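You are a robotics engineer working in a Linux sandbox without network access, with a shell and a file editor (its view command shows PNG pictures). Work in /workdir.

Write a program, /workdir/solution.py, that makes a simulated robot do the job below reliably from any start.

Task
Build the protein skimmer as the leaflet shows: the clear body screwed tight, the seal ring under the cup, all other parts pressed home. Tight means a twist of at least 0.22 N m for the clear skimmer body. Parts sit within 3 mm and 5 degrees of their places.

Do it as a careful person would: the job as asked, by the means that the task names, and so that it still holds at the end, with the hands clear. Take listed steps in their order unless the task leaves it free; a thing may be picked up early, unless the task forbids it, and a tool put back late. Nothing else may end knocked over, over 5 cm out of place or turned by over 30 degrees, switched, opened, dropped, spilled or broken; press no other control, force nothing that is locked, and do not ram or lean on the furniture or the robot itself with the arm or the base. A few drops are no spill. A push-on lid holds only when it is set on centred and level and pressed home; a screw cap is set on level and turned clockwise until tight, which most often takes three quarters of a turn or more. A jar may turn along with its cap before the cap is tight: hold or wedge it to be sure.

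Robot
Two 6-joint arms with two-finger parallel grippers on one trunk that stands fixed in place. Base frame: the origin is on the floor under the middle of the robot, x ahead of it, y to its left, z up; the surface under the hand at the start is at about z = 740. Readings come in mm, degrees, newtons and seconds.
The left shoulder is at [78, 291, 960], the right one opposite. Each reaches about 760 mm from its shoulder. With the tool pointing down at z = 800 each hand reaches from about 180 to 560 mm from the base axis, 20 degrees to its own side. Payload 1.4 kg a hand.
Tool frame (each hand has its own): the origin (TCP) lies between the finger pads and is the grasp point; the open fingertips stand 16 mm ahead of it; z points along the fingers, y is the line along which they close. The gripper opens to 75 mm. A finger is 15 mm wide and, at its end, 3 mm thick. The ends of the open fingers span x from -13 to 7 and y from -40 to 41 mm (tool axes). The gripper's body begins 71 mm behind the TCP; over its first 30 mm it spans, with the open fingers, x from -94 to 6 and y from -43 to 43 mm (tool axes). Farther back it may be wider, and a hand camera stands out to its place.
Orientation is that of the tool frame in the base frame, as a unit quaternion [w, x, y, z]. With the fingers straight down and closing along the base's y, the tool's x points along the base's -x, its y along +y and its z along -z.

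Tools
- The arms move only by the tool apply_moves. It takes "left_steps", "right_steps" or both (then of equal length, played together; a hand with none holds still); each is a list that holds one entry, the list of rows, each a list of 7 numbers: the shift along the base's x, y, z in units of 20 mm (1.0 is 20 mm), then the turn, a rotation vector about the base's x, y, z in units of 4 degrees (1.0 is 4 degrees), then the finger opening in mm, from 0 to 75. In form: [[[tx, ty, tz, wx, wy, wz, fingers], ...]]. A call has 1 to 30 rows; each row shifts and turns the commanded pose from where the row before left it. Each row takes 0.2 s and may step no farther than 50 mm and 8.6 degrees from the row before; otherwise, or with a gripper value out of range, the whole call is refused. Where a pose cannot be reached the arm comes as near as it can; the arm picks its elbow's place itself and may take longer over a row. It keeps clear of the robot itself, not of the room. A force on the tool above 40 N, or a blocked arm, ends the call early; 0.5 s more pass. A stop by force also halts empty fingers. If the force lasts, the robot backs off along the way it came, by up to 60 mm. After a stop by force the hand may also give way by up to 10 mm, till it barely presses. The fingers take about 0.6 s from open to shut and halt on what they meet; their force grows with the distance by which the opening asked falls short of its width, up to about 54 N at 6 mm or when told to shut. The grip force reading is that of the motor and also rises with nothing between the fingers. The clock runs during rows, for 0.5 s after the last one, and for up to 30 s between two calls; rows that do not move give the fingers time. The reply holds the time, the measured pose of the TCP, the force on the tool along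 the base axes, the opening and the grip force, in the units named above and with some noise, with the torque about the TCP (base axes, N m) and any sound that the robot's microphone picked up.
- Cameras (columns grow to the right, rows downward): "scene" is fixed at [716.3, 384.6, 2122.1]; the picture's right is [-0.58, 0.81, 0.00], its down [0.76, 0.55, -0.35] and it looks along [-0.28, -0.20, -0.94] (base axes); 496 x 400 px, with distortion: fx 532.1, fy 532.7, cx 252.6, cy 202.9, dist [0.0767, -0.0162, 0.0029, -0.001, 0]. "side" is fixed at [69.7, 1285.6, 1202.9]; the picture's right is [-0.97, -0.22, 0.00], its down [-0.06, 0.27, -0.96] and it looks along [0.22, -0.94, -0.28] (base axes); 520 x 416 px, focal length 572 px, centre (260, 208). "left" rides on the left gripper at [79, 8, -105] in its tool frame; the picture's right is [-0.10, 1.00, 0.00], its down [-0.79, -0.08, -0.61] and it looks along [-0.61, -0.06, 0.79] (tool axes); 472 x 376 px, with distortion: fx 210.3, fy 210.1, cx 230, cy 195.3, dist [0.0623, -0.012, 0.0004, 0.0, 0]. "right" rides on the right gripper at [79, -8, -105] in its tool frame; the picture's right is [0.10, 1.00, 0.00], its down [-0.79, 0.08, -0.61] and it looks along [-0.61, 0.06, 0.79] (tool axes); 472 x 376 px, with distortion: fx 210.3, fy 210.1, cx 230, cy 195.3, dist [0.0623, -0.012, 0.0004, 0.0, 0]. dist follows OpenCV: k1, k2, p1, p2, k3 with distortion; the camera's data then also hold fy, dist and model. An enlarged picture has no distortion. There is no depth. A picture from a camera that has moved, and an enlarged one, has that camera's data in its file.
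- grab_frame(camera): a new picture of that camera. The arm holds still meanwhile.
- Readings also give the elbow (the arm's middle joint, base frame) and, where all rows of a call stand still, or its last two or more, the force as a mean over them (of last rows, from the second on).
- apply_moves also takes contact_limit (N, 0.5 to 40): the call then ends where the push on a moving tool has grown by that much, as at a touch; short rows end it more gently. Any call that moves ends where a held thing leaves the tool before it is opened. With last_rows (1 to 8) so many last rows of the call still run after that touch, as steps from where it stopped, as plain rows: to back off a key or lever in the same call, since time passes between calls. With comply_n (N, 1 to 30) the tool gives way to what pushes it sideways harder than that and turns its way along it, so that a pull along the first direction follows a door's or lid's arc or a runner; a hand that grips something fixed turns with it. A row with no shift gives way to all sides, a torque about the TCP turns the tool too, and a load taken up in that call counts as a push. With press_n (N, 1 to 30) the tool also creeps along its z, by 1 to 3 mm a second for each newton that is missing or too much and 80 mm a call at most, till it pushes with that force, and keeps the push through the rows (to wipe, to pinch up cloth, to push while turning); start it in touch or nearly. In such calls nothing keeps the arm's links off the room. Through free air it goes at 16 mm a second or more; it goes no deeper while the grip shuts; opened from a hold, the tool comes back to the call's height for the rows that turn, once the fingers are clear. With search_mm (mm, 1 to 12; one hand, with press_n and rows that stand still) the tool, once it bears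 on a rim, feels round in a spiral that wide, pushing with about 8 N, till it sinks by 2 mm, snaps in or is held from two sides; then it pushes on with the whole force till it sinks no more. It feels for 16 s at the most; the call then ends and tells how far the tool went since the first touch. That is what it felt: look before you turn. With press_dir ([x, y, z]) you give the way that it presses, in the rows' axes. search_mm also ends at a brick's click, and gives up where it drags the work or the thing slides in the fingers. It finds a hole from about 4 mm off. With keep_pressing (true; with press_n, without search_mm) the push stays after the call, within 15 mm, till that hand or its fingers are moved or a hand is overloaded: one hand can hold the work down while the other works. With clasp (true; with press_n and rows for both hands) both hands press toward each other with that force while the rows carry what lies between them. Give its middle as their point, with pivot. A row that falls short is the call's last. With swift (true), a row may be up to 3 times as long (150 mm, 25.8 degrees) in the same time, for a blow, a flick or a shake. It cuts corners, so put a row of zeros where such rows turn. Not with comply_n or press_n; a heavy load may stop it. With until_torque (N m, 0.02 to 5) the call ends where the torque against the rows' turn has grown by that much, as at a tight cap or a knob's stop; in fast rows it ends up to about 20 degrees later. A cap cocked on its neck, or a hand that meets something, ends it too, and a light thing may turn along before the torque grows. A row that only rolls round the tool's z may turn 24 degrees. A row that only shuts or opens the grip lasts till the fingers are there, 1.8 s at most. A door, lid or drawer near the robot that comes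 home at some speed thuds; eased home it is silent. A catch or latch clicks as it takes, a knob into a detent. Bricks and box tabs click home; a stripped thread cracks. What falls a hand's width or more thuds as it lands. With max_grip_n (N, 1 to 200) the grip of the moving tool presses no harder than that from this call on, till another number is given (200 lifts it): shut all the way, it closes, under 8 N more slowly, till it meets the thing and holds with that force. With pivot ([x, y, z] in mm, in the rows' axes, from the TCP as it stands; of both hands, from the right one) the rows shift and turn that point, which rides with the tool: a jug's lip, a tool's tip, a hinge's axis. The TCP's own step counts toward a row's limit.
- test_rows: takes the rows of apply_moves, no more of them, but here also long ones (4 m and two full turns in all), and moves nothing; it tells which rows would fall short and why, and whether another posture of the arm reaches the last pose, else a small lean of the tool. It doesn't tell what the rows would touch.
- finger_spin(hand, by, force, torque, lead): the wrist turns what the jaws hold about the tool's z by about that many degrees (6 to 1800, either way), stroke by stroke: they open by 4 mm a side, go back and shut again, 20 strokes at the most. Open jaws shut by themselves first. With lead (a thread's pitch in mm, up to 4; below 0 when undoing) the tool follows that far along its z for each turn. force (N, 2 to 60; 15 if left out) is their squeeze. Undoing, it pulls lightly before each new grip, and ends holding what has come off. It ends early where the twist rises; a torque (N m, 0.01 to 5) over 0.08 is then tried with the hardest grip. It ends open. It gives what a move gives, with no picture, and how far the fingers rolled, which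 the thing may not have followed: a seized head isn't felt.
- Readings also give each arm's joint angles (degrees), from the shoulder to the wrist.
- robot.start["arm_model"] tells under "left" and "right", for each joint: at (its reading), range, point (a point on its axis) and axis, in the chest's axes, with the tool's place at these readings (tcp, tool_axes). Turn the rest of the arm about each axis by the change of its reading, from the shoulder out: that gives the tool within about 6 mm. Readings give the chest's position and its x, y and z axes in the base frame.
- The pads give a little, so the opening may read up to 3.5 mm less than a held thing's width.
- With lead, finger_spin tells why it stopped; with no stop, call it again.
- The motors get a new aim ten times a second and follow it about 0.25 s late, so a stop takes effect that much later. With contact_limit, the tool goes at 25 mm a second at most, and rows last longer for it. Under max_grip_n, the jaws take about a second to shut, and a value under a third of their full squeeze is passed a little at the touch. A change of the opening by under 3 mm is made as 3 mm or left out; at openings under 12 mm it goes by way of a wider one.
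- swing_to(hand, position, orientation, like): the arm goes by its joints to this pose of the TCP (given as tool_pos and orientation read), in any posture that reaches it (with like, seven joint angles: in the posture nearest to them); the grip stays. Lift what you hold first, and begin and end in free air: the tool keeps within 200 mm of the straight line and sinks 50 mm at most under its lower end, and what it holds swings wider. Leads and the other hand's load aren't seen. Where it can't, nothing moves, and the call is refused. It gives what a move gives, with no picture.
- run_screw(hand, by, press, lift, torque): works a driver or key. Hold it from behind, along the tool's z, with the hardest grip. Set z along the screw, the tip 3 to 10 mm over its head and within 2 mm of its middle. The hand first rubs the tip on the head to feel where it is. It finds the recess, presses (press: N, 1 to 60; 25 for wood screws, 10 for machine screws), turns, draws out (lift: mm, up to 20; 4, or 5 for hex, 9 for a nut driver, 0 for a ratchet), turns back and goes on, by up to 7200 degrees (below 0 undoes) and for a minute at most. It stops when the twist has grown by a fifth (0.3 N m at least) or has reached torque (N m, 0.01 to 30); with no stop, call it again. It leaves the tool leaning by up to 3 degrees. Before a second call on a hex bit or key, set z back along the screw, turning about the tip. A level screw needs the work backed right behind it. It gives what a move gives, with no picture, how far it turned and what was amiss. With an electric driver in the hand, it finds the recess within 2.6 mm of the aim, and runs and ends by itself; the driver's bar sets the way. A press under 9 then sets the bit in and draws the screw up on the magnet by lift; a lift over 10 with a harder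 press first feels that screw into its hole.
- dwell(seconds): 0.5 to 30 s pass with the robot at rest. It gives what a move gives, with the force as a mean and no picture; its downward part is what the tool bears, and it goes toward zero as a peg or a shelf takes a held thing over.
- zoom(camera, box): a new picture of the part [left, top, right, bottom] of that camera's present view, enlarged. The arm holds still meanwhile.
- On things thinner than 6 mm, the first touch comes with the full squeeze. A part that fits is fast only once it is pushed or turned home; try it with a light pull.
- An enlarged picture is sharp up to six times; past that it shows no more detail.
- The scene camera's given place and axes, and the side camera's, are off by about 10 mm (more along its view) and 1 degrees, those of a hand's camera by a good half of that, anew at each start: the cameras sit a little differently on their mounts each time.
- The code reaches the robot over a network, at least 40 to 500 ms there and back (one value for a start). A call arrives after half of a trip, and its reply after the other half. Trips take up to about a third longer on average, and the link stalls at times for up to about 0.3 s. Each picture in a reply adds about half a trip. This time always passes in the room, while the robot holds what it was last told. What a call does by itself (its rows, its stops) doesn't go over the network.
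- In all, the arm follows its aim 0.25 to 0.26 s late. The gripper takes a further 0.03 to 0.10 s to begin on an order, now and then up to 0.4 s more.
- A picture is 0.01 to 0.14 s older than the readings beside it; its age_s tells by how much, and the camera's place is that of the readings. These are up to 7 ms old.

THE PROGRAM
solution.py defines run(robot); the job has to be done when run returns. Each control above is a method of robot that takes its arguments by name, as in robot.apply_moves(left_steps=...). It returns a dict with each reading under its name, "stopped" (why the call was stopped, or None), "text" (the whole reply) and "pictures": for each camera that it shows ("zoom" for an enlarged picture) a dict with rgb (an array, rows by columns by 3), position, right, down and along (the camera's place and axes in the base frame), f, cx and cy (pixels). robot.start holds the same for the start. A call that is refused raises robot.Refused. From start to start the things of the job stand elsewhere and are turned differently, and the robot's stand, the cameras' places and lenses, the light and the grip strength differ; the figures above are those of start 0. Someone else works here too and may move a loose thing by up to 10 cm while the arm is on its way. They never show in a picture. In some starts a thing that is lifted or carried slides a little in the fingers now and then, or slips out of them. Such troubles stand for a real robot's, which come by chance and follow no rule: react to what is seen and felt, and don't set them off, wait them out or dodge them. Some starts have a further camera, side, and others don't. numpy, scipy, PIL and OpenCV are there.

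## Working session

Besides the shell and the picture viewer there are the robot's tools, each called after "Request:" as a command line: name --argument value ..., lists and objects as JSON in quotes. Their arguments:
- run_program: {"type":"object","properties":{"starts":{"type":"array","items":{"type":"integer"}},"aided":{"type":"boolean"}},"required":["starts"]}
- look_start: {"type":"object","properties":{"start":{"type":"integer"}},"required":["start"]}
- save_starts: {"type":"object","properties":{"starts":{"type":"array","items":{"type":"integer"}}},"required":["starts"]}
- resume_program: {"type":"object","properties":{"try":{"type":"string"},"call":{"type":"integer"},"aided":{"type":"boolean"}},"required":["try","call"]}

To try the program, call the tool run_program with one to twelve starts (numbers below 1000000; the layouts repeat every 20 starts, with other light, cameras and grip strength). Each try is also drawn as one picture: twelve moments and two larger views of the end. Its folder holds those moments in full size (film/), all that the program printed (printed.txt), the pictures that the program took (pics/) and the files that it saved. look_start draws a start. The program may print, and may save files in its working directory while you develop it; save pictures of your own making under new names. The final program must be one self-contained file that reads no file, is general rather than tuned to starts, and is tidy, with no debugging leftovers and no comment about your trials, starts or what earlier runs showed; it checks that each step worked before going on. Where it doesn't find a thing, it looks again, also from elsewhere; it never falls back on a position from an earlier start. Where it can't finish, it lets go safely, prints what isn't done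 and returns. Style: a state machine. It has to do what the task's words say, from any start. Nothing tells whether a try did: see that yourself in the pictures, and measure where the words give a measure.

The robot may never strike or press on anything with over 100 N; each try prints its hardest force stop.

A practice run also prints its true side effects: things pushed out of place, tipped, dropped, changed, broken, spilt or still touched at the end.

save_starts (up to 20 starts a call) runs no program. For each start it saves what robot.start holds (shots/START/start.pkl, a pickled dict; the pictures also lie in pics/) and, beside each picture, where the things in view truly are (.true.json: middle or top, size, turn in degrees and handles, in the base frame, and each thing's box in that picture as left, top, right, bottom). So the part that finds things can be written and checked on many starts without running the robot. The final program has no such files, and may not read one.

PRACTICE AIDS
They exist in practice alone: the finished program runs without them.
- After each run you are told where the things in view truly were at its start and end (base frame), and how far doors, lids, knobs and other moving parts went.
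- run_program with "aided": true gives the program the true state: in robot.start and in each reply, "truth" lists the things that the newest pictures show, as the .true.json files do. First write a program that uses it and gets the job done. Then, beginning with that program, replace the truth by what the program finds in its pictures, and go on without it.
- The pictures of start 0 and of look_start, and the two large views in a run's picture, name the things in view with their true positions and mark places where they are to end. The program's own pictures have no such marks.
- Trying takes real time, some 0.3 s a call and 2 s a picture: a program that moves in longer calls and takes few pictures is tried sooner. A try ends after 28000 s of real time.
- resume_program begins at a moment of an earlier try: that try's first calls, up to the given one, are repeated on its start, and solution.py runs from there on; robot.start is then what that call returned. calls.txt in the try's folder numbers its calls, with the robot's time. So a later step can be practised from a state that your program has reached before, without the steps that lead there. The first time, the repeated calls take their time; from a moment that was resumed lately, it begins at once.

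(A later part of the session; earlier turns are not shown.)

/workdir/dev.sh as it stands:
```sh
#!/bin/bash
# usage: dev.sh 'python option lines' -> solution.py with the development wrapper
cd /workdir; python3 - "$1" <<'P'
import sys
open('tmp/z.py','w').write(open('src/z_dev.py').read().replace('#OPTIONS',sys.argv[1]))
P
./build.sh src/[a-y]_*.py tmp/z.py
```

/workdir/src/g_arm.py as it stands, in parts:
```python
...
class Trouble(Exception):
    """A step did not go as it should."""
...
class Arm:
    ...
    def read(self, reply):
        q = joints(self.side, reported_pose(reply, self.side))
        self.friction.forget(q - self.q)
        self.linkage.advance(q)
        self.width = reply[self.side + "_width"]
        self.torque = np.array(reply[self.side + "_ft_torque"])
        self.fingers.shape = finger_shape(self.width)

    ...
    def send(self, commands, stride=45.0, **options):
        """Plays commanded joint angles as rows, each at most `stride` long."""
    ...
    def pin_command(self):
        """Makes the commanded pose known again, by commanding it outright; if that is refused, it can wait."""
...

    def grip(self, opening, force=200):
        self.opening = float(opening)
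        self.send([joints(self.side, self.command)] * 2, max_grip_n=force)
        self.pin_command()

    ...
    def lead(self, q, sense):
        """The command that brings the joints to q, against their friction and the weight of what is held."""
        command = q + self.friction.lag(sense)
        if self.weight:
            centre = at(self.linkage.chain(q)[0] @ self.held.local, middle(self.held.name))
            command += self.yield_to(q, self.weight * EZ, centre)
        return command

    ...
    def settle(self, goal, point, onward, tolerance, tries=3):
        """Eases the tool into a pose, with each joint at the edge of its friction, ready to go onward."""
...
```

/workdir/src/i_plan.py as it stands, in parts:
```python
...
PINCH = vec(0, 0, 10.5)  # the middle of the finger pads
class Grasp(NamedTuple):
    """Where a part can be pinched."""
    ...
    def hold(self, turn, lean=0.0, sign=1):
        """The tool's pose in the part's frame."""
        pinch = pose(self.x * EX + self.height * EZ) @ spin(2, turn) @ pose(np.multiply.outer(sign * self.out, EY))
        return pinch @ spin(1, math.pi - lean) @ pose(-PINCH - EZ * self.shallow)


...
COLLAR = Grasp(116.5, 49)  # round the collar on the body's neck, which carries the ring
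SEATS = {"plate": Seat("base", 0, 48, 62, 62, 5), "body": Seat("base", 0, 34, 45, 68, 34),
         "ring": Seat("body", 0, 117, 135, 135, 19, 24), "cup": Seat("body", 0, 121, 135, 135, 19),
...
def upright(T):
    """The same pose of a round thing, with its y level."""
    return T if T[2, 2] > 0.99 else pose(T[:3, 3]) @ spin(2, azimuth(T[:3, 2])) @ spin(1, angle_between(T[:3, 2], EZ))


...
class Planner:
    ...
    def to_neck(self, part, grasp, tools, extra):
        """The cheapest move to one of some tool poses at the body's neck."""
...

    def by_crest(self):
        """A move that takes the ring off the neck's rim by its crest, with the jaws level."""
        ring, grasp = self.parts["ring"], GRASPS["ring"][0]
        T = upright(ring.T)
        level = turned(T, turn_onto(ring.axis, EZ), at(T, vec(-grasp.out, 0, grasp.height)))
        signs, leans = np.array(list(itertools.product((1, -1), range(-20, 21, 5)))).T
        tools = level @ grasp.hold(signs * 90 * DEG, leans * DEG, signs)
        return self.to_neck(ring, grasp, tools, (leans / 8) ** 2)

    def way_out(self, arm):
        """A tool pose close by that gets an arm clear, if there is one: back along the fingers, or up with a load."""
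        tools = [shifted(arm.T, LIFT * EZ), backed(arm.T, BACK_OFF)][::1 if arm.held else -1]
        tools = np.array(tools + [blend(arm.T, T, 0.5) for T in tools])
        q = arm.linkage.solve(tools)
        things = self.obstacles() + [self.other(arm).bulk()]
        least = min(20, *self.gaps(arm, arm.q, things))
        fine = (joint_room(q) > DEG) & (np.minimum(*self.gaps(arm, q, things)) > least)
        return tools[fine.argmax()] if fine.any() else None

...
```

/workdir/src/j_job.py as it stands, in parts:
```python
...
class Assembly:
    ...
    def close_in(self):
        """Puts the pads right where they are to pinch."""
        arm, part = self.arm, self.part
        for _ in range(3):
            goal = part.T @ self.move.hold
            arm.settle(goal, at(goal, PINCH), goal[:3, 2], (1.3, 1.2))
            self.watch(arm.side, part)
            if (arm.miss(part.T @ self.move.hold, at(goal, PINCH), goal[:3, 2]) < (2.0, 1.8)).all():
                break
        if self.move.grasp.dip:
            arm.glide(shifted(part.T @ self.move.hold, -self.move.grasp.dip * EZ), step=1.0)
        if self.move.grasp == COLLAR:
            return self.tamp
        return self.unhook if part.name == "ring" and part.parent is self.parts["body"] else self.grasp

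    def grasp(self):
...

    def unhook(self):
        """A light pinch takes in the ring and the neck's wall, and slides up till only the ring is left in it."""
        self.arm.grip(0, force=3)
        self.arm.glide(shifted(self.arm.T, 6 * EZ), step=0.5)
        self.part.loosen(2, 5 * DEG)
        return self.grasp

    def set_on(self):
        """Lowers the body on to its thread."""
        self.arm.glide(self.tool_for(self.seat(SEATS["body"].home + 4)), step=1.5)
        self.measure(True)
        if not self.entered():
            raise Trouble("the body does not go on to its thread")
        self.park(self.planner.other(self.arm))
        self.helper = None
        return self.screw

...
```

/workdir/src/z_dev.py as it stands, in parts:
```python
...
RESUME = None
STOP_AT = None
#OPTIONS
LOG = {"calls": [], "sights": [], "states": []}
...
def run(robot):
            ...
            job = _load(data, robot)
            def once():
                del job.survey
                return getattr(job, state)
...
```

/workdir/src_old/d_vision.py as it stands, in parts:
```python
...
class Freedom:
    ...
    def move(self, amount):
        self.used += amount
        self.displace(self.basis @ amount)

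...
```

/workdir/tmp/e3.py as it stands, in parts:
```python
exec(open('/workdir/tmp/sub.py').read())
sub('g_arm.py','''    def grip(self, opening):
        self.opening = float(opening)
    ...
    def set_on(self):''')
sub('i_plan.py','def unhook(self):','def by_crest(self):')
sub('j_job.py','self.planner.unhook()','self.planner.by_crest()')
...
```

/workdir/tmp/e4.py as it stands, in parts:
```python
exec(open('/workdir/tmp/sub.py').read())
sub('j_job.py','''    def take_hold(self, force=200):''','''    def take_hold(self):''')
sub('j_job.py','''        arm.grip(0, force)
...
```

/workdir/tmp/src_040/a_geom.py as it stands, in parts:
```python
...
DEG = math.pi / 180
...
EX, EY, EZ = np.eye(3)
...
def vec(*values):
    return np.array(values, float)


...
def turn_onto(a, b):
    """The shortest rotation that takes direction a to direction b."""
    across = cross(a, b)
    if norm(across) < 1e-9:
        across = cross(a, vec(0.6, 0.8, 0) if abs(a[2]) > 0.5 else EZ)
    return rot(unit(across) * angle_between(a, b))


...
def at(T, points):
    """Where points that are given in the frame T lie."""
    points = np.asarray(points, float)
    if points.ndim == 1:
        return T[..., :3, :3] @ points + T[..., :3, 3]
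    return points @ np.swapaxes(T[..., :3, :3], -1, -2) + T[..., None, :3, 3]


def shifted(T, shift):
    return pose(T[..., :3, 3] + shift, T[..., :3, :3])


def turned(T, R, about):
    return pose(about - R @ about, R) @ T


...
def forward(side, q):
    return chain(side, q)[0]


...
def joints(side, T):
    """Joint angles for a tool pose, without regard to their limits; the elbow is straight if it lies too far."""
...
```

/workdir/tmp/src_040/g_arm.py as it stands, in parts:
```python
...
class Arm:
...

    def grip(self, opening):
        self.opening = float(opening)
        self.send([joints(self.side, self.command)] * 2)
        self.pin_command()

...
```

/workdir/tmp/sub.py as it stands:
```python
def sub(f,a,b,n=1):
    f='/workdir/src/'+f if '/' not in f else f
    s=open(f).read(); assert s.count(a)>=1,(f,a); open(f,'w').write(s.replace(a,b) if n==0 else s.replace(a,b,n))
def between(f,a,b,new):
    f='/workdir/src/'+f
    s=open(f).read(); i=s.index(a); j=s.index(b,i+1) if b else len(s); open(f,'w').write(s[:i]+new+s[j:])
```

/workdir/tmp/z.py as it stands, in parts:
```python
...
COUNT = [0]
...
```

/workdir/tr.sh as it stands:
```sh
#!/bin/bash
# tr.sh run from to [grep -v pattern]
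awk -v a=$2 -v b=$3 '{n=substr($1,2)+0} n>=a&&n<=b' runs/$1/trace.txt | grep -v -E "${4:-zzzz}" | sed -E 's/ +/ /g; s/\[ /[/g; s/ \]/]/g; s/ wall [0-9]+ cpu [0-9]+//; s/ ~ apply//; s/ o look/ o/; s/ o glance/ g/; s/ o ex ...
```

```bash
cd /workdir && ./tr.sh 046_start57 365 376;  ./tr.sh 042_start57 360 372; ./tr.sh 043_start57 362 374
```

```text
[365] l 8 [350.6 61.2 928.3] F [-0.1 0 0.3] M [0.01 -0.02 -0.02] w 21.30 0  m [0.2 10.58 19.06]
[366] o left ring 0.88/0/375/0.3
[367] l 8 [350.3 59.6 928.8] F [1.1 -0.7 1] M [0.04 0.02 -0.01] w 21.30 0  m [0.2 10.58 19.07]
[368] l 8 [350.9 60.1 928.2] F [0.3 0.2 1.4] M [0.04 -0.02 -0.01] w 21.30 0.10  m [0.2 10.58 19.07]
[369] l 8 [350 61.1 927.3] F [0.6 -0.2 0.7] M [0.08 0 -0.02] w 21.30 0  m [0.2 10.58 19.07]
[370] o left ring 0.88/1/380/0.5
[371] l 4 [350 60.3 923.4] F [0.4 0.6 1.1] M [0.06 -0.01 0] w 21.30 0.10  m [0.2 10.58 19.07]
[371] truth [372, 62, 904] 19 -37 [891, 916] base [371, 63, 773] 75 0
[371] == unhook ring left [0.2 10.58 19.07]
[372] l 2 [352.5 59.9 922.5] F [0.2 0 2.3] M [-0.06 -0.01 0.05] w 9.40 4.30  m [0.2 10.58 19.07]
[373] l 12 [351.4 61.6 924.7] F [0.3 0.1 -0.9] M [-0.06 -0.02 0.07] w 7.30 33.90  m [0.2 10.58 19.07]
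[373] truth [372, 62, 903] 20 -41 [890, 916] base [371, 63, 773] 75 0
[373] == grasp ring left [0.2 10.58 19.07]
[374] l 2 [351.3 61.7 924.7] F [0 0.6 -2.1] M [0.04 0.03 0.12] w 7 59.30  m [0.2 10.58 19.07]
[375] l 8 [347.7 62.1 959.7] F [1.1 0.3 -0.9] M [-0.05 -0.01 -0.01] w 4.90 59.10 
[376] o left fingers 0.76/0/121/0.4; ring 0.90/20/126/7.4
[376] truth [366, 61, 934] 31 -43 [916, 952] base [344, 75, 773] 73 0
[376] == line_up ring left [5.7 39.48 28.71]
[360] o left ring 0.94/1/372/0.6
[361] l 7 [373.7 58.2 920.1] F [2.5 -2.2 0.6] M [0.08 -0.02 0.02] w 64.80 0.10  m [0.2 10.57 19.14]
[361] == close_in ring left [0.2 10.57 19.14]
[362] l 8 [373.5 58.5 914.9] F [0.8 0.8 2.2] M [0.07 -0.03 0.01] w 64.80 0.10  m [0.2 10.57 19.14]
[363] o left ring 0.94/2/343/1.1
[363] truth [372, 62, 904] 19 -37 [891, 916] base [371, 63, 773] 75 0
[363] == grasp ring left [0.19 10.58 19.14]
[364] l 2 [374.5 59 915.1] F [-1.2 1.9 0.1] M [-0.02 -0.05 -0.03] w 46.50 35.90  m [0.19 10.58 19.14]
[365] l 8 [372 61.1 936.7] F [0.2 -0.3 0.1] M [0 0 0.02] w 40.60 0 stopped in row 5 (left hand): the held thing left the tool; the comman 
[365] grasp: the ring has slipped out of the fingers
[365] truth [370, 65, 905] 28 -25 [887, 922] base [371, 63, 773] 75 0
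[365] == recover ring left [3.72 32.23 19.99]
[366] ~ swing l 0 [372 62 935.7] F [1 -2.3 1.5] M [0.02 0 0.04] w 40.60 0.10 
[366] truth [370, 65, 904] 29 -25 [886, 922] base [371, 63, 773] 75 0
[366] == get_clear ring left [3.72 32.23 19.99]
[367] l 2 [371.9 62.1 935.5] F [-0.3 -0.9 0.7] M [0.03 -0.02 0.01] w 64.80 0 
[368] l 7 [368.8 63.8 975] F [-3.7 2.7 -1.4] M [0 -0.06 0] w 64.80 0.10 
[368] truth [370, 65, 904] 29 -25 [886, 922] base [371, 63, 773] 75 0
[368] == survey ring left [3.72 32.23 19.99]
[362] l 7 [372.5 58.3 919.4] F [1.4 -1.7 0.8] M [0.02 -0.02 -0.02] w 64.80 0  m [0.2 10.57 19.11]
[362] == close_in ring left [0.2 10.57 19.11]
[363] l 8 [371.3 59.4 912.9] F [-1.2 0.6 -0.5] M [0.05 -0.01 -0.05] w 64.80 0.20  m [0.2 10.57 19.11]
[364] l 8 [372.7 58.6 913.4] F [2.5 -1.7 1.4] M [0.05 0.02 0.01] w 64.80 0  m [0.2 10.57 19.11]
[365] o left ring 0.93/0/346/0.3
[365] truth [372, 62, 904] 19 -37 [891, 916] base [371, 63, 773] 75 0
[365] == grasp ring left [0.2 10.58 19.11]
[366] l 2 [372.7 58.9 912.6] F [1 -1.6 1.1] M [0.03 0.07 0.02] w 47.20 6.40  m [0.2 10.58 19.11]
[367] l 6 [372.1 58.1 912.3] F [-1.3 2.3 -0.1] M [0 -0.02 0.01] w 47.20 5.80  m [0.2 10.58 19.11]
[368] l 6 [372.4 58.5 912.3] F [-2.5 2.7 0.8] M [-0.01 -0.02 0.02] w 47.20 5.60  m [0.2 10.58 19.11]
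[369] l 8 [368.5 60.4 941.2] F [1.4 -1.6 1] M [0.02 0 -0.04] w 23.80 0.20 stopped in row 6 (left hand): the held thing left the tool; the comman 
[369] grasp: the left arm was stopped: stopped in row 6 (left hand): the held thing left the tool; the commanded pose is now the measured one
[369] truth [372, 62, 904] 24 -40 [889, 919] base [371, 63, 773] 75 0
[369] == recover ring left [4.3 39.5 19.93]
[370] ~ swing l 0 [368.6 61.2 940.6] F [3.9 -2.1 1.8] M [0.02 0.03 0.02] w 11.50 0 
[370] truth [372, 62, 904] 24 -40 [889, 919] base [371, 63, 773] 75 0
[370] == get_clear ring left [4.67 38.91 20.05]
[371] l 4 [365.9 61.8 956.8] F [-7.6 4.5 -3] M [0 -0.02 -0.05] w 0 45.10 
[371] truth [372, 62, 904] 24 -40 [889, 919] base [371, 63, 773] 75 0
[371] == survey ring left [7.32 55.18 20.86]
```

```bash
cd /workdir && cat > tmp/e5.py <<'E'
exec(open('/workdir/tmp/sub.py').read())
sub('g_arm.py','''    def grip(self, opening, force=200):
        self.opening = float(opening)
        self.send([joints(self.side, self.command)] * 2, max_grip_n=force)
''','''    def grip(self, opening):
        self.opening = float(opening)
        self.send([joints(self.side, self.command)] * 2)
''')
between('j_job.py','''    def unhook(self):''','''    def set_on(self):''','''    def unhook(self):
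        """Feels for the height at which the fingertips pinch the ring, but not the neck's wall below it."""
        arm, goal = self.arm, self.part.T @ self.move.hold
        for _ in range(6):
            arm.settle(goal, at(goal, PINCH), -EZ, (1.5, 0.5), tries=6)
            arm.grip(0)
            excess = arm.width - CREST.width
            if abs(excess) < 1.3:
                return self.grasp
            arm.grip(CREST.opening)
            goal = shifted(goal, math.copysign(0.7, excess) * EZ)
        raise Trouble("the fingers get no hold on the ring")

''')
sub('j_job.py','''        if self.move.grasp == COLLAR:
            return self.tamp
        return self.unhook if part.name == "ring" and part.parent is self.parts["body"] else self.grasp
''','''        return {COLLAR: self.tamp, CREST: self.unhook}.get(self.move.grasp, self.grasp)
''')
sub('i_plan.py','''SEATS = {"plate"''','''CREST = Grasp(2, 4.6, shallow=6.5, out=22)  # the highest point of a ring that hangs on the neck's rim
SEATS = {"plate"''')
between('i_plan.py','    def by_crest(self):','    def way_out','''    def by_crest(self):
        """A move that takes the ring off the neck's rim, with the jaws level."""
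        ring = self.parts["ring"]
        T = upright(ring.T)
        level = turned(T, turn_onto(ring.axis, EZ), at(T, vec(-CREST.out, 0, CREST.height)))
        signs, leans = np.array(list(itertools.product((1, -1), range(-10, 11, 5)))).T
        return self.to_neck(ring, CREST, level @ CREST.hold(signs * 90 * DEG, leans * DEG, signs), (leans / 3) ** 2)

''')
E
python3 tmp/e5.py; cat > tmp/x2.py <<'E'
RESUME=[("039_start57",355,"choose"),("042_start57",368,"survey"),("043_start57",371,"survey")]
JAMMED=5
STOP_AT=lambda job,state,part: "ring" not in job.todo or COUNT[0]>480
E
./dev.sh "$(cat tmp/x2.py)"
```

```text
(no output)
```

Request:
resume_program --try "039_start57" --call 355 --aided true

```text
start 57: the program ran to its end; ended at 555 s after 41 calls; force stops 0; side effects: none; picture: runs/047_start57/film.png
truly, at the start (base frame, mm): skimmer base middle [418.0, 65.0, 773.0], turned 103.0 degrees; black seal ring middle [576.0, -203.0, 761.0], turned -119.0 degrees; red bubble plate middle [467.0, 236.0, 750.0], turned 84.0 degrees; clear skimmer body middle [301.0, 326.0, 773.0], turned -163.0 degrees; collection cup middle [383.0, -429.0, 771.0], turned -46.0 degrees; red cup lid middle [280.0, -150.0, 753.0], turned 148.0 degrees; grey drain pipe middle [467.0, 390.0, 797.0], turned -65.0 degrees; red level knob middle [259.0, 91.0, 754.0], turned 97.0 degrees; blue air tube middle [537.0, -275.0, 800.0], turned -119.0 degrees; white air muffler middle [374.0, -338.0, 753.0], turned -29.0 degrees; skimmer parts holder middle [562.0, -229.0, 754.0], turned -119.0 degrees
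truly, at the end (base frame, mm): skimmer base middle [370.0, 63.0, 773.0], turned 75.0 degrees; black seal ring middle [370.0, 63.0, 893.0], turned -1.0 degrees; red bubble plate middle [370.0, 63.0, 798.0], turned 64.0 degrees; clear skimmer body middle [370.0, 63.0, 842.0], turned 142.0 degrees; collection cup middle [383.0, -429.0, 771.0], turned -46.0 degrees; red cup lid middle [280.0, -150.0, 753.0], turned 148.0 degrees; grey drain pipe middle [467.0, 390.0, 797.0], turned -65.0 degrees; red level knob middle [259.0, 91.0, 754.0], turned 97.0 degrees; blue air tube middle [534.0, -276.0, 800.0], turned -116.0 degrees; white air muffler middle [374.0, -338.0, 753.0], turned -29.0 degrees; skimmer parts holder middle [556.0, -229.0, 754.0], turned -116.0 degrees; leaflet middle [739.0, 117.0, 873.0], turned -111.0 degrees
wall 48 cpu 4 calls 396
```

Request:
resume_program --try "042_start57" --call 368 --aided true

```text
start 57: the program ran to its end; ended at 525 s after 0 calls; force stops 0; side effects: none; picture: runs/048_start57/film.png
truly, at the start (base frame, mm): skimmer base middle [418.0, 65.0, 773.0], turned 103.0 degrees; black seal ring middle [576.0, -203.0, 761.0], turned -119.0 degrees; red bubble plate middle [467.0, 236.0, 750.0], turned 84.0 degrees; clear skimmer body middle [301.0, 326.0, 773.0], turned -163.0 degrees; collection cup middle [383.0, -429.0, 771.0], turned -46.0 degrees; red cup lid middle [280.0, -150.0, 753.0], turned 148.0 degrees; grey drain pipe middle [467.0, 390.0, 797.0], turned -65.0 degrees; red level knob middle [259.0, 91.0, 754.0], turned 97.0 degrees; blue air tube middle [537.0, -275.0, 800.0], turned -119.0 degrees; white air muffler middle [374.0, -338.0, 753.0], turned -29.0 degrees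; skimmer parts holder middle [562.0, -229.0, 754.0], turned -119.0 degrees
truly, at the end (base frame, mm): skimmer base middle [371.0, 63.0, 773.0], turned 75.0 degrees; black seal ring middle [370.0, 65.0, 904.0], turned -25.0 degrees; red bubble plate middle [371.0, 63.0, 798.0], turned 64.0 degrees; clear skimmer body middle [371.0, 63.0, 842.0], turned 139.0 degrees; collection cup middle [383.0, -429.0, 771.0], turned -46.0 degrees; red cup lid middle [280.0, -150.0, 753.0], turned 148.0 degrees; grey drain pipe middle [467.0, 390.0, 797.0], turned -65.0 degrees; red level knob middle [259.0, 91.0, 754.0], turned 97.0 degrees; blue air tube middle [534.0, -276.0, 800.0], turned -116.0 degrees; white air muffler middle [374.0, -338.0, 753.0], turned -29.0 degrees; leaflet middle [739.0, 117.0, 873.0], turned -111.0 degrees; skimmer parts holder middle [556.0, -229.0, 754.0], turned -116.0 degrees
Traceback (most recent call last):
  File "solution.py", line 2676, in run
    job = _load(data, robot)
  File "solution.py", line 2595, in _load
    return U(io.BytesIO(data)).load()
           ~~~~~~~~~~~~~~~~~~~~~~~~^^
TypeError: Grasp.__new__() takes from 3 to 8 positional arguments but 9 were given

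wall 15 cpu 0 calls 368
```

```bash
cd /workdir && ./tr.sh 047_start57 363 378;  ls runs | tail -3; head -3 runs/042_start57/calls.txt; tail -2 runs/042_start57/calls.txt
```

```text
[363] l 8 [350.1 62.1 924] F [1.6 0.1 -0.4] M [0.05 0.01 0] w 21.30 0  m [0.19 10.58 19.07]
[364] l 8 [351 60.5 926.8] F [0.9 -0.3 0.7] M [0.07 0.02 -0.04] w 21.30 0  m [0.19 10.58 19.07]
[365] l 8 [350.2 62.4 925.3] F [0.8 0.2 0.7] M [0.03 0.03 0.01] w 21.30 0.10  m [0.19 10.58 19.07]
[366] o left ring 0.86/0/374/0.4
[366] truth [372, 62, 904] 19 -37 [891, 916] base [371, 63, 773] 75 0
[366] == unhook ring left [0.2 10.58 19.06]
[367] l 8 [351.4 61 926.4] F [-3.2 2 0] M [0.06 -0.07 0.01] w 21.30 0.10  m [0.2 10.58 19.06]
[368] l 8 [351.4 60.7 927.4] F [-0.3 0.4 1.7] M [0.04 0.01 -0.01] w 21.30 0  m [0.2 10.58 19.06]
[369] l 8 [350 62 925.1] F [-1.3 1.8 -0.9] M [0.05 -0.03 -0.02] w 21.30 0  m [0.2 10.58 19.06]
[370] l 2 [350.1 61.8 926.5] F [-0.5 1.9 0] M [-0.03 -0.02 0] w 4.90 59.40  m [0.2 10.58 19.06]
[370] truth [370, 62, 904] 22 -38 [891, 918] base [370, 63, 773] 75 0
[370] == grasp ring left [0.2 10.58 19.06]
[371] l 2 [350.1 61.8 926.5] F [-1.2 1.4 1] M [-0.03 -0.02 0.02] w 4.90 58.60  m [0.2 10.58 19.06]
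[372] l 8 [348.5 64 966] F [-2.4 2.2 -1.8] M [0 -0.05 -0.03] w 4.90 58.50 
[373] o left fingers 0.77/0/123/0.3; ring 0.92/2/121/2.0
[373] truth [369, 63, 943] 22 -38 [929, 957] base [370, 63, 773] 75 0
[373] == line_up ring left [4.1 49.03 21.98]
[374] l 6 [344.1 48 964.1] F [0.4 1.3 -1.2] M [-0.03 0.06 -0.05] w 4.90 59 
[375] o left fingers 0.88/0/121/0.3; ring 0.89/0/155/0.1
[376] o left base 0.91/0/284/0.8
[377] r 11 [366.3 -175.8 1005.6] F [-5 1.4 -2.1] M [-0.1 0 0.01] w 74.90 0 
[378] g right base 0.75/1/82/2.6; body 0.79/0/48/0.3; pipe 0.90/1/39/2.2; ring 0.74/0/46/0.2; knob 0.91/1/30/1.1
046_start57
047_start57
048_start57
1 3.2 s apply_moves
2 4.0 s swing_to
3 7.2 s apply_moves
367 522.8 s apply_moves
368 524.8 s apply_moves
```

```bash
cd /workdir && cat > tmp/e6.py <<'E'
exec(open('/workdir/tmp/sub.py').read())
sub('z_dev.py','''            def once():''','''            if SEED: state = SEED(job, robot)
            def once():''')
sub('z_dev.py','''STOP_AT = None
''','''STOP_AT = SEED = None
''')
E
python3 tmp/e6.py; cat > tmp/x2.py <<'E'
RESUME=("039_start57",355,"choose")
def SEED(job, robot):
    for arm in job.arms.values():
        arm.read(robot.start); arm.opening = float(np.clip(arm.width, 20, 75))
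        arm.command, arm.command_known = forward(arm.side, arm.lead(arm.q, 0)), False
        arm.pin_command()
    job.arm, job.helper = job.arms["left"], None
    job.arm.grip(66)
    return "find_ring"
STOP_AT=lambda job,state,part: "ring" not in job.todo or COUNT[0]>480
E
./dev.sh "$(cat tmp/x2.py)"
```

```text
(no output)
```

Request:
resume_program --try "042_start57" --call 368 --aided true

```text
start 57: the program ran to its end; ended at 701 s after 178 calls; force stops 0; side effects: none; picture: runs/049_start57/film.png
truly, at the start (base frame, mm): skimmer base middle [418.0, 65.0, 773.0], turned 103.0 degrees; black seal ring middle [576.0, -203.0, 761.0], turned -119.0 degrees; red bubble plate middle [467.0, 236.0, 750.0], turned 84.0 degrees; clear skimmer body middle [301.0, 326.0, 773.0], turned -163.0 degrees; collection cup middle [383.0, -429.0, 771.0], turned -46.0 degrees; red cup lid middle [280.0, -150.0, 753.0], turned 148.0 degrees; grey drain pipe middle [467.0, 390.0, 797.0], turned -65.0 degrees; red level knob middle [259.0, 91.0, 754.0], turned 97.0 degrees; blue air tube middle [537.0, -275.0, 800.0], turned -119.0 degrees; white air muffler middle [374.0, -338.0, 753.0], turned -29.0 degrees; skimmer parts holder middle [562.0, -229.0, 754.0], turned -119.0 degrees
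truly, at the end (base frame, mm): skimmer base middle [353.0, 55.0, 773.0], turned 85.0 degrees; black seal ring middle [236.0, -285.0, 764.0], turned -125.0 degrees; red bubble plate middle [353.0, 55.0, 798.0], turned 75.0 degrees; clear skimmer body middle [353.0, 55.0, 842.0], turned 150.0 degrees; collection cup middle [383.0, -429.0, 771.0], turned -46.0 degrees; red cup lid middle [280.0, -150.0, 753.0], turned 148.0 degrees; grey drain pipe middle [467.0, 390.0, 797.0], turned -65.0 degrees; red level knob middle [259.0, 91.0, 754.0], turned 97.0 degrees; blue air tube middle [534.0, -276.0, 800.0], turned -116.0 degrees; white air muffler middle [374.0, -338.0, 753.0], turned -29.0 degrees
[419] line_up: the ring has slipped out of the fingers
wall 159 cpu 14 calls 533
```

Request:
resume_program --try "043_start57" --call 371 --aided true

```text
start 57: the program ran to its end; ended at 640 s after 80 calls; force stops 0; side effects: none; picture: runs/050_start57/film.png
truly, at the start (base frame, mm): skimmer base middle [418.0, 65.0, 773.0], turned 103.0 degrees; black seal ring middle [576.0, -203.0, 761.0], turned -119.0 degrees; red bubble plate middle [467.0, 236.0, 750.0], turned 84.0 degrees; clear skimmer body middle [301.0, 326.0, 773.0], turned -163.0 degrees; collection cup middle [383.0, -429.0, 771.0], turned -46.0 degrees; red cup lid middle [280.0, -150.0, 753.0], turned 148.0 degrees; grey drain pipe middle [467.0, 390.0, 797.0], turned -65.0 degrees; red level knob middle [259.0, 91.0, 754.0], turned 97.0 degrees; blue air tube middle [537.0, -275.0, 800.0], turned -119.0 degrees; white air muffler middle [374.0, -338.0, 753.0], turned -29.0 degrees; skimmer parts holder middle [562.0, -229.0, 754.0], turned -119.0 degrees
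truly, at the end (base frame, mm): skimmer base middle [371.0, 63.0, 773.0], turned 75.0 degrees; black seal ring middle [371.0, 63.0, 893.0], turned -5.0 degrees; red bubble plate middle [371.0, 63.0, 798.0], turned 64.0 degrees; clear skimmer body middle [371.0, 63.0, 842.0], turned 139.0 degrees; collection cup middle [383.0, -429.0, 771.0], turned -46.0 degrees; red cup lid middle [280.0, -150.0, 753.0], turned 148.0 degrees; grey drain pipe middle [467.0, 390.0, 797.0], turned -65.0 degrees; red level knob middle [259.0, 91.0, 754.0], turned 97.0 degrees; blue air tube middle [534.0, -276.0, 800.0], turned -116.0 degrees; white air muffler middle [374.0, -338.0, 753.0], turned -29.0 degrees; skimmer parts holder middle [556.0, -229.0, 754.0], turned -116.0 degrees; leaflet middle [739.0, 117.0, 873.0], turned -111.0 degrees
wall 125 cpu 8 calls 435
```

```bash
cd /workdir && ./tr.sh 049_start57 355 395 | cut -c1-130; echo;  ./tr.sh 050_start57 355 395 | cut -c1-130
```

```text
[356] ~ swing l 0 [369.8 64.1 975.2] F [0.3 -0.8 0.9] M [0.03 -0.01 0.05] w 64.80 0 
[357] ~ swing r 0 [149 -523.3 1022] F [-0.4 -0.3 -0.2] M [-0.02 -0.02 0] w 21.30 0 
[358] l 2 [369.7 64.1 975.2] F [0.4 -0.4 0.8] M [0 0 0.05] w 64.80 0 
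[358] truth [370, 65, 904] 29 -25 [886, 922] base [371, 63, 773] 75 0
[358] == find_ring ring left [0.21 10.58 19.04]
[359] o left body 0.63/1/132/2.6
[360] r 15 [341.4 -85.4 978.4] F [4.3 0.5 0.4] M [-0.04 0.02 -0.01] w 74.90 0.10 
[361] g right base 0.78/0/23/2.4; body 0.69/0/49/0.6; pipe 0.78/0/23/0.7; ring 0.38/0/61/0.5; knob 0.82/0/24/0.7
[364] x left ring 0.90/9/433/3.4
[365] x right ring!missing 0.31/9/221/4.3
[365] truth [370, 65, 904] 29 -25 [886, 922] base [371, 63, 773] 75 0
[365] == inspect ring left [0.85 9.31 33.36]
[366] o left base 0.90/2/368/1.3; body 0.87/0/113/0.1; ring 0.86/0/331/0.5
[367] o right base 0.98/0/44/0.6; body 0.88/1/122/0.7; ring!missing 0.31/3/123/2.4
[368] o left base 0.92/0/167/0.5; body 0.90/0/115/0.1; ring 0.90/1/456/0.3
[369] o right body 0.82/2/211/1.1; ring!missing 0.25/2/409/0.8
[369] truth [370, 65, 904] 29 -25 [886, 922] base [371, 63, 773] 75 0
[369] == choose ring left [1.01 10.18 33.8]
[369] truth [370, 65, 904] 29 -25 [886, 922] base [371, 63, 773] 75 0
[369] == free_ring ring left [1.01 10.18 33.8]
[369] == reach ring left [1.01 10.18 33.8]
[370] r 15 [151.9 -516.5 1020.7] F [0.6 3.6 -3.1] M [-0.01 -0.05 -0.05] w 74.90 0 
[371] l 8 [388.5 74.5 969.9] F [5.2 -4.9 2.1] M [0.06 -0.01 0.01] w 21.70 0  m [1.01 10.18 33.8]
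[372] o left ring 0.55/1/328/2.3
[373] l 8 [391.3 71.1 954.6] F [0.2 -1.7 2.2] M [-0.01 0.04 0.01] w 21.70 0.10  m [0.97 9.98 33.72]
[374] l 8 [387.5 71.1 952.4] F [-0.7 0 0] M [0 0.04 -0.01] w 21.70 0  m [0.97 9.98 33.72]
[375] o left ring 0.57/2/337/1.1
[376] l 7 [388.5 68.9 934.9] F [0.6 0.3 1.9] M [0 0.07 0.01] w 21.70 0.20  m [0.95 9.9 33.68]
[376] == close_in ring left [0.95 9.9 33.68]
[377] l 8 [386.8 70.3 927.4] F [-1.7 1.8 0] M [-0.03 0.05 -0.03] w 21.70 0  m [0.95 9.9 33.68]
[378] l 8 [388.9 68.9 930.5] F [0.3 -0.2 1.1] M [0.01 0.02 -0.03] w 21.70 0  m [0.95 9.9 33.68]
[379] l 8 [388.9 69.2 930.8] F [-1.1 0.9 1.5] M [0.04 0.01 -0.04] w 21.70 0.10  m [0.95 9.9 33.68]
[380] o left ring 0.54/1/346/0.8
[381] l 8 [390 68.6 930.1] F [0.5 0.4 1.4] M [0.01 0.03 0] w 21.70 0.10  m [0.94 9.84 33.68]
[382] l 8 [388.2 68.9 929] F [-0.2 -1.2 0.9] M [-0.01 0.04 0.02] w 21.70 0.10  m [0.94 9.84 33.68]
[383] o left ring 0.56/0/354/0.3
[383] truth [370, 65, 904] 29 -25 [886, 922] base [371, 63, 773] 75 0
[383] == unhook ring left [0.94 9.82 33.67]
[384] l 8 [388.6 68.1 928.1] F [0.3 -0.3 0.2] M [0.01 0.02 -0.01] w 21.70 0  m [0.94 9.82 33.67]
[385] l 2 [388.9 68.5 928.2] F [0.4 0.2 0.5] M [-0.02 0.01 0.01] w 0 45.40  m [0.94 9.82 33.67]
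[386] l 2 [388.8 68.6 927.7] F [-0.4 1.1 0.5] M [0.01 0.02 0.01] w 22 0  m [0.94 9.82 33.67]
[387] l 8 [387.7 69.3 925.9] F [0.5 0.6 1.3] M [-0.02 0.08 -0.02] w 22 0.20  m [0.94 9.82 33.67]
[388] l 8 [388.6 69.2 925.5] F [1.1 0.3 1] M [0.02 0.03 -0.01] w 22 0  m [0.94 9.82 33.67]
[389] l 8 [387.6 70.1 927.6] F [-0.8 0.8 0.3] M [0.02 0.06 0] w 22 0  m [0.94 9.82 33.67]
[390] l 2 [387.7 70.3 927.6] F [-1.4 0.3 0.1] M [-0.04 0.03 -0.04] w 0 45.10  m [0.94 9.82 33.67]
[391] l 2 [387.8 70.1 927.1] F [-2 0 0.7] M [-0.01 0.08 -0.04] w 22 0  m [0.94 9.82 33.67]
[392] l 8 [389.4 69.5 926.3] F [0.2 -0.1 1.2] M [-0.03 0.03 -0.01] w 22 0  m [0.94 9.82 33.67]
[393] l 2 [390 68.8 928] F [0.3 0.1 1.2] M [0.05 0.05 -0.03] w 0 45.40  m [0.94 9.82 33.67]
[394] l 2 [389.3 69.6 926.4] F [0.5 -0.3 1.6] M [0.02 0.03 0.02] w 22 0  m [0.94 9.82 33.67]
[395] l 8 [388 70.5 924.3] F [-1 0.7 1.2] M [0.04 0 -0.01] w 22 0  m [0.94 9.82 33.67]

[356] ~ swing l 0 [367.9 62.5 956.3] F [-1.8 0.6 -0.2] M [0.01 -0.03 0.07] w 0 45.20 
[357] ~ swing r 0 [149.3 -521.7 1021.8] F [0.2 -0.5 1] M [-0.03 -0.01 0] w 21.30 0.10 
[358] l 2 [367 62.3 956.2] F [0.2 0.4 0.8] M [0.03 0.02 0] w 65.80 0.10 
[358] truth [372, 62, 904] 24 -40 [889, 919] base [371, 63, 773] 75 0
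[358] == find_ring ring left [0.21 10.58 19.04]
[359] o left body 0.80/1/123/2.0
[360] r 15 [340.6 -81.5 977] F [1.2 -0.6 1.7] M [-0.08 0.02 -0.03] w 74.90 0.10 
[361] g right base 0.85/1/17/2.5; body 0.70/0/48/0.6; pipe 0.60/0/23/1.8; ring 0.86/0/61/0.2; knob 0.84/0/24/0.7
[364] x left ring 0.95/8/367/3.4
[365] x right ring 0.87/5/314/2.9
[365] truth [372, 62, 904] 24 -40 [889, 919] base [371, 63, 773] 75 0
[365] == inspect ring left [0.37 11.18 24.36]
[366] o left base 0.91/1/378/0.8; body 0.92/1/132/0.3; ring 0.93/0/274/1.1
[367] o right base 0.96/0/41/0.8; body 0.91/1/121/0.6; ring 0.88/1/160/0.8
[368] o left base 0.91/0/175/0.1; body 0.94/1/127/0.5; ring 0.95/0/362/0.5
[369] o right body 0.89/1/216/0.4; ring 0.88/2/324/1.2
[369] truth [372, 62, 904] 24 -40 [889, 919] base [371, 63, 773] 75 0
[369] == choose ring left [0.61 11.21 24.59]
[369] truth [372, 62, 904] 24 -40 [889, 919] base [371, 63, 773] 75 0
[369] == free_ring ring left [0.61 11.21 24.59]
[369] == reach ring left [0.61 11.21 24.59]
[370] r 15 [151.9 -518.8 1021.2] F [0.4 1.8 -1.3] M [-0.05 0.01 -0.08] w 74.90 0 
[371] l 12 [355.5 62.9 968.6] F [2.6 -1 1.1] M [-0.04 0.02 0.02] w 22.80 0.10  m [0.61 11.21 24.59]
[372] o left ring 0.89/0/427/1.3
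[373] l 8 [354.7 60.9 950.8] F [2.2 -1.3 0.1] M [0 0 0] w 19.90 0.10  m [0.61 11.21 24.57]
[374] l 8 [352.5 60.3 953.8] F [2.1 -2.5 1] M [0.06 -0.01 -0.02] w 19.90 0  m [0.61 11.21 24.57]
[375] o left ring 0.87/2/409/1.1
[376] l 8 [352 59.3 932.8] F [1.4 -0.9 0.9] M [0.07 0 -0.01] w 19.90 0  m [0.61 11.21 24.58]
[376] == close_in ring left [0.61 11.21 24.58]
[377] l 8 [351.6 58.8 929.6] F [-1.3 1.8 0.1] M [0 -0.04 -0.03] w 19.90 0  m [0.61 11.21 24.58]
[378] l 8 [350.7 60.8 927.7] F [-0.8 1.2 -0.4] M [0.07 -0.03 -0.01] w 19.90 0  m [0.61 11.21 24.58]
[379] l 8 [350.7 59.4 927.8] F [2 -1.8 1.3] M [0.09 0.01 0.03] w 19.90 0  m [0.61 11.21 24.58]
[380] o left ring 0.90/1/377/0.9
[380] truth [372, 62, 904] 24 -40 [889, 919] base [371, 63, 773] 75 0
[380] == unhook ring left [0.61 11.22 24.57]
[381] l 8 [351.3 60.5 926.5] F [0.3 -1.5 0.6] M [0.04 0.04 -0.04] w 19.90 0.10  m [0.61 11.22 24.57]
[382] l 8 [353.9 59.9 930] F [2 -2.2 1.6] M [0.04 -0.01 0.01] w 19.90 0.10  m [0.61 11.22 24.57]
[383] l 8 [352.7 60.2 927.7] F [1.1 -1.1 1.2] M [0.04 -0.02 -0.03] w 19.90 0.10  m [0.61 11.22 24.57]
[384] l 2 [351.7 60.8 927.2] F [-1.7 2.5 -0.1] M [-0.06 0.01 -0.01] w 5.20 6.10  m [0.61 11.22 24.57]
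[384] truth [372, 62, 905] 23 -42 [890, 919] base [371, 63, 773] 75 0
[384] == grasp ring left [0.61 11.22 24.57]
[385] l 2 [351.6 60.9 927.1] F [-1.3 2.7 0.7] M [-0.02 -0.03 0.01] w 5.20 5.50  m [0.61 11.22 24.57]
[386] l 8 [349.3 63.3 966.3] F [1.2 -0.5 -1.3] M [-0.03 0 -0.02] w 5.20 5.60 
[387] o left fingers 0.68/1/121/0.5; ring 0.83/6/133/3.1
[387] truth [369, 63, 941] 28 -43 [925, 958] base [371, 63, 773] 75 0
[387] == line_up ring left [4.06 48.39 28.78]
[388] l 6 [343.2 48.6 962.7] F [-0.5 -0.1 -0.6] M [-0.01 -0.05 0.05] w 5.20 6.20 
[389] o left fingers 0.67/1/123/0.5; ring 0.85/0/159/0.5
[390] o left base 0.88/1/282/1.7
[391] r 11 [369.9 -173.7 1005] F [0.1 -0.2 1.3] M [-0.05 0.03 0] w 74.90 0 
[392] g right base 0.77/0/80/1.1; body 0.82/0/49/0.3; pipe 0.98/0/39/1.0; ring 0.92/0/41/1.2; knob 0.91/0/30/0.4
[393] o left base 0.85/5/228/1.0; body 0.90/1/163/0.4; ring 0.93/0/432/0.8
[394] o right base 0.65/1/122/1.0; body 0.89/1/132/0.6; ring 0.82/1/141/0.4
[395] l 8 [345.1 47.6 925.8] F [-0.2 -0.4 0.2] M [-0.01 0.01 0.01] w 5.20 5.20  m [0.34 20.7 0.29]
```

```bash
cd /workdir && cat tmp/ov.py | head -40; ls runs/049_start57/pics | head -20; ./tr.sh 049_start57 396 440 | cut -c1-130
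```

```text
exec(open('/workdir/exp/dev.py').read())
os.path.exists("/workdir/tmp/a.png") and os.remove("/workdir/tmp/a.png")
ims=[]; sc=float(os.environ.get('SC',1.5))
for a in sys.argv[1:]:
    if 'start' in a: run=a; log=run_log(run); continue
    ims.append(overlay(run,log,int(a.rstrip('r')),sc,a.endswith('r')))
sheet(ims,int(os.environ.get('COLS',2 if len(ims)<=4 else 3)))
418_zoom.json
418_zoom.png
420_right.json
420_right.png
421_zoom.json
421_zoom.png
422_zoom.json
422_zoom.png
423_zoom.json
423_zoom.png
424_zoom.json
424_zoom.png
425_zoom.json
425_zoom.png
426_zoom.json
426_zoom.png
427_zoom.json
427_zoom.png
428_zoom.json
428_zoom.png
[396] l 8 [388.2 69.2 924.1] F [0.8 0.8 1.3] M [-0.01 0.04 -0.04] w 22 0.20  m [0.94 9.82 33.67]
[397] l 8 [388.2 70.3 924.5] F [5 -2.4 1.4] M [0 0.06 0] w 22 0.10  m [0.94 9.82 33.67]
[398] l 8 [388.8 68.8 926.1] F [-1.4 1.5 0] M [-0.01 0.03 -0.01] w 22 0  m [0.94 9.82 33.67]
[399] l 2 [390.2 66.7 927.6] F [0.6 -0.1 1.9] M [-0.04 0.01 0.01] w 0 45.20  m [0.94 9.82 33.67]
[400] l 2 [394 68.2 928] F [0.3 1.2 0.7] M [0.04 -0.07 0.03] w 22 0.10  m [0.94 9.82 33.67]
[401] l 8 [388 69.4 924.6] F [0.8 -0.2 2.2] M [-0.03 0.07 -0.03] w 22 0  m [0.94 9.82 33.67]
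[402] l 8 [387.3 69.4 924.6] F [-0.1 1.3 0.1] M [0 0.03 -0.03] w 22 0.10  m [0.94 9.82 33.67]
[403] l 8 [387.4 70.5 926.2] F [-3 2.4 -0.8] M [0.02 0.07 0] w 22 0.20  m [0.94 9.82 33.67]
[404] l 8 [390.1 67.7 927.7] F [0.9 -0.5 1.7] M [0.03 0.06 -0.01] w 22 0  m [0.94 9.82 33.67]
[405] l 8 [387.7 69.3 922.9] F [1.4 -1.1 1.8] M [-0.02 0.07 0] w 22 0.10  m [0.94 9.82 33.67]
[406] l 8 [389 68.6 926.3] F [-0.4 1.2 0.1] M [0.01 0.04 -0.03] w 22 0.20  m [0.94 9.82 33.67]
[407] l 2 [386.9 67.4 926.4] F [-2.8 1.5 0.1] M [-0.01 0.05 0.03] w 0 45  m [0.94 9.82 33.67]
[408] l 2 [390 67.5 927.1] F [-2 1.1 0.5] M [0 0 0.04] w 22 0  m [0.94 9.82 33.67]
[409] l 8 [389 67.1 927.9] F [-0.3 0 1.3] M [0.02 0.04 -0.04] w 22 0  m [0.94 9.82 33.67]
[410] l 8 [388.8 69.7 925.7] F [0 -0.8 0.8] M [0.04 0.03 0.03] w 22 0  m [0.94 9.82 33.67]
[411] l 8 [388.1 68.5 924] F [-0.5 0.6 1.4] M [-0.01 0.03 -0.05] w 22 0  m [0.94 9.82 33.67]
[412] l 8 [388.4 69.4 923.3] F [0.7 0.2 1.8] M [0.01 0.02 0.01] w 22 0  m [0.94 9.82 33.67]
[413] l 8 [388.2 68.7 924.8] F [0.7 -0.4 1] M [0.01 0.06 0.01] w 22 0.10  m [0.94 9.82 33.67]
[414] l 2 [387.1 67.2 924] F [0.4 -0.2 2.2] M [0.02 0.04 0] w 3.50 59.20  m [0.94 9.82 33.67]
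[414] truth [389, 71, 899] 55 -63 [878, 920] base [372, 63, 773] 74 0
[414] == grasp ring left [0.94 9.82 33.67]
[415] l 2 [387.1 67.2 924] F [1.2 -0.4 3] M [-0.02 0.02 0] w 3.50 58.90  m [0.94 9.82 33.67]
[416] l 8 [385 69.5 943] F [-3.7 3.1 -9.5] M [0.04 -0.11 -0.01] w 3.50 58.90  m [6.06 29.33 32.62]
[417] o left fingers 0.90/1/114/0.3; ring!missing 0.22/6/130/5.2
[418] o left fingers 0.91/1/115/0.3; ring 0.38/3/111/7.9
[418] truth [389, 73, 916] 53 -56 [891, 941] base [375, 72, 790] 74 4
[418] == line_up ring left [8.11 24.27 42.44]
[419] l 16 [366.7 65.6 965.1] F [-2 1.1 -1.2] M [-0.03 -0.07 -0.03] w 0 45.20 stopped in row 8 (left hand): the held thing left th
[419] line_up: the ring has slipped out of the fingers
[419] truth [404, -41, 764] 83 -119 [737, 791] base [353, 55, 773] 85 0
[419] == recover ring left [26.39 51.1 25.15]
[420] ~ swing l 0 [365.3 66 966] F [-3.5 1.4 -1.7] M [-0.02 0 0.02] w 0 45.70 
[420] truth [303, -190, 764] 90 -125 [731, 797] base [353, 55, 773] 85 0
[420] == get_clear ring left [26.39 51.1 25.15]
[421] l 2 [365.8 65.7 966.1] F [-0.5 -0.1 -0.1] M [0.02 0 0] w 22 0 
[422] l 8 [367 83 1008.6] F [-3.7 1.8 -3.9] M [0 -0.04 0.04] w 22 0.10 
[422] truth [236, -285, 764] 90 -125 [733, 795] base [353, 55, 773] 85 0
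[422] == survey ring left [26.39 51.1 25.15]
[423] l 16 [150.1 521.2 1022.4] F [0.1 0.5 0.3] M [-0.02 0.02 -0.01] w 22 0 
[424] x scene leaflet 0.97/5/294/5.1
[425] x scene base!missing 0.18/12/504/11.0
[426] x scene holder 0.86/4/241/5.9
[427] x scene tube 0.73/0/96/0.1
[428] x scene muffler 0.84/0/106/0.8
[429] x scene lid 0.99/0/124/0.9
[430] x scene knob 0.84/0/97/1.8
[431] x scene cup 0.91/0/201/1.6
[432] x scene pipe 0.85/0/137/1.7
[440] x scene base 0.69/0/473/0.8
```

```bash
cd /workdir && cat tmp/pics.py; python3 tmp/pics.py 049_start57 421 422 423 424; grep -n "def \|^class " exp/dev.py; sed -n '/^class Fit/,/^def attempts/p' src/d_vision.py; sed -n '/^def attempts/,$p' src/d_vision.py
```

```text
import sys,glob,cv2,numpy as np,os
run=sys.argv[1]; ims=[]
for c in sys.argv[2:]:
    f=[x for x in glob.glob(f'/workdir/runs/{run}/pics/{int(c):03d}_*.png')]
    im=cv2.resize(cv2.imread(f[0]),(400,320)) if f else np.zeros((320,400,3),np.uint8)
    cv2.putText(im,c,(4,16),0,.6,(0,255,255),2); ims.append(im)
n=int(os.environ.get('COLS',4))
while len(ims)%n: ims.append(ims[0]*0)
cv2.imwrite('/workdir/tmp/a.png',np.vstack([np.hstack(ims[i:i+n]) for i in range(0,len(ims),n)]))
3:def tool_axes(f,l): return tool_pose((0,0,0),f,l)[:3,:3]
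6:def draw(view,things,world=None,scale=2,crop=None):
14:def sheet(ims,cols,name='/workdir/tmp/a.png'):
19:def aim_view(view,things,world,reach):
24:def calibrate(make,params,items,iters=3,reaches=(4,3),fixed=(),prior=1.5,verbose=True):
39:            def allpts(sh):
63:def true_pose(t):
71:def true_things(truth): return {NAMES[t['name']]:Thing(SHAPES[NAMES[t['name']]],true_pose(t)) for t in truth if t['name'] in NAMES}
72:def survey_log(s): return pickle.load(open('/workdir/runs/%s_start%d/log.pkl'%('009' if s<12 else '010',s),'rb'))
73:def survey_truth(s):
78:def run_log(run): return pickle.load(open(f'/workdir/runs/{run}/log.pkl','rb'))
79:def load_picture(run,log,call):
85:def start_table(run,cam,_c={}):
90:def load_view(run,log,call):
95:def overlay(run,log,call,scale=1.5,raw=False):
105:def sight_world(s):
class Fit:
    """Moves a thing till its outline lies on a picture's edges; `basis` holds the twists that come cheap."""

    def __init__(self, view, thing, others, basis, pivot, start=np.zeros(6), reaches=(8, 4, 3)):
        ghost = Thing(thing.shape, twisted(thing.T, basis @ start, pivot))
        used, H = start.copy(), np.eye(6)
        for reach in reaches:
            outline = Outline(view, ghost, [ghost] + others)
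            if len(outline) < 8:
                break
            outline.search(reach)
            for slack in np.geomspace(reach * 0.7, max(0.9, reach * 0.2), 5):
                misses, weights = outline.misfit(slack)
                J = outline.slopes(pivot + basis[:3] @ used) @ basis
                weights = weights / (1.5 * max(1.0, slack / 2)) ** 2
                H = np.eye(6) + J.T @ (J * weights[:, None])
                used += np.linalg.solve(H, J.T @ (misses * weights) - used)
                ghost.T = twisted(thing.T, basis @ used, pivot)
        self.T, self.twist, self.surprise = ghost.T, basis @ used, float(used @ used)
        self.covariance = basis @ np.linalg.solve(H, basis.T)
        self.support = outline.support()


def best_shifts(view, things, others, reach, count=1):
    """The shifts in pixels, up to `reach`, that lay the things' outlines best on the picture."""
    stride = max(1, math.ceil(reach / 14))
    blur = max(0.9, 0.7 * stride)
    grid = np.arange(-math.ceil(reach / stride), math.ceil(reach / stride) + 1) * float(stride)
    shifts = np.stack(np.meshgrid(grid, grid), -1).reshape(-1, 2)
    outlines = [Outline(view, thing, things + others, spacing=8, side=max(1.5, blur)) for thing in things]
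    scores = sum(o.scores(shifts, blur) * len(o) for o in outlines)
    scores = (scores * (1 - 0.15 * (shifts ** 2).sum(1) / reach ** 2)).reshape(len(grid), -1).astype(np.float32)
    peaks = np.where(scores >= cv2.dilate(scores, np.ones((5, 5))), scores, -1).ravel()
    order = np.argsort(-peaks)[:count]
    return shifts[order[peaks[order] >= min(0.6 * peaks.max(), peaks.max())]]


def attempts(view, thing, others, outline, basis, pivot):
def attempts(view, thing, others, outline, basis, pivot):
    """Fits of a thing from several starts: slid across the picture, and also turned if its turn is in much doubt."""
    slide = (view.project(pivot + 0.01 * basis[:3].T) - view.project(pivot)).T / 0.01
    unslide = np.linalg.pinv(slide)
    far = min(3.5 * np.linalg.norm(slide, 2), 150.0)
    warps = outline.slopes(pivot) @ basis @ (np.eye(6) - unslide @ slide)
    warp = np.percentile(norm(warps), 75)
    reach = int(np.clip(2 * warp + far / 12 + 1, 3, 20))
    for start in np.outer((0, -1, 1, -2, 2) if warp > 8 else 0, np.linalg.svd(warps, full_matrices=False)[2][0]):
        ghost = Thing(thing.shape, twisted(thing.T, basis @ start, pivot))
        for shift in best_shifts(view, [ghost], others, far, 3) if far > 2.5 else np.zeros((1, 2)):
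            yield Fit(view, thing, others, basis, pivot, start + unslide @ shift, (reach, max(3, reach // 2), 3))
```

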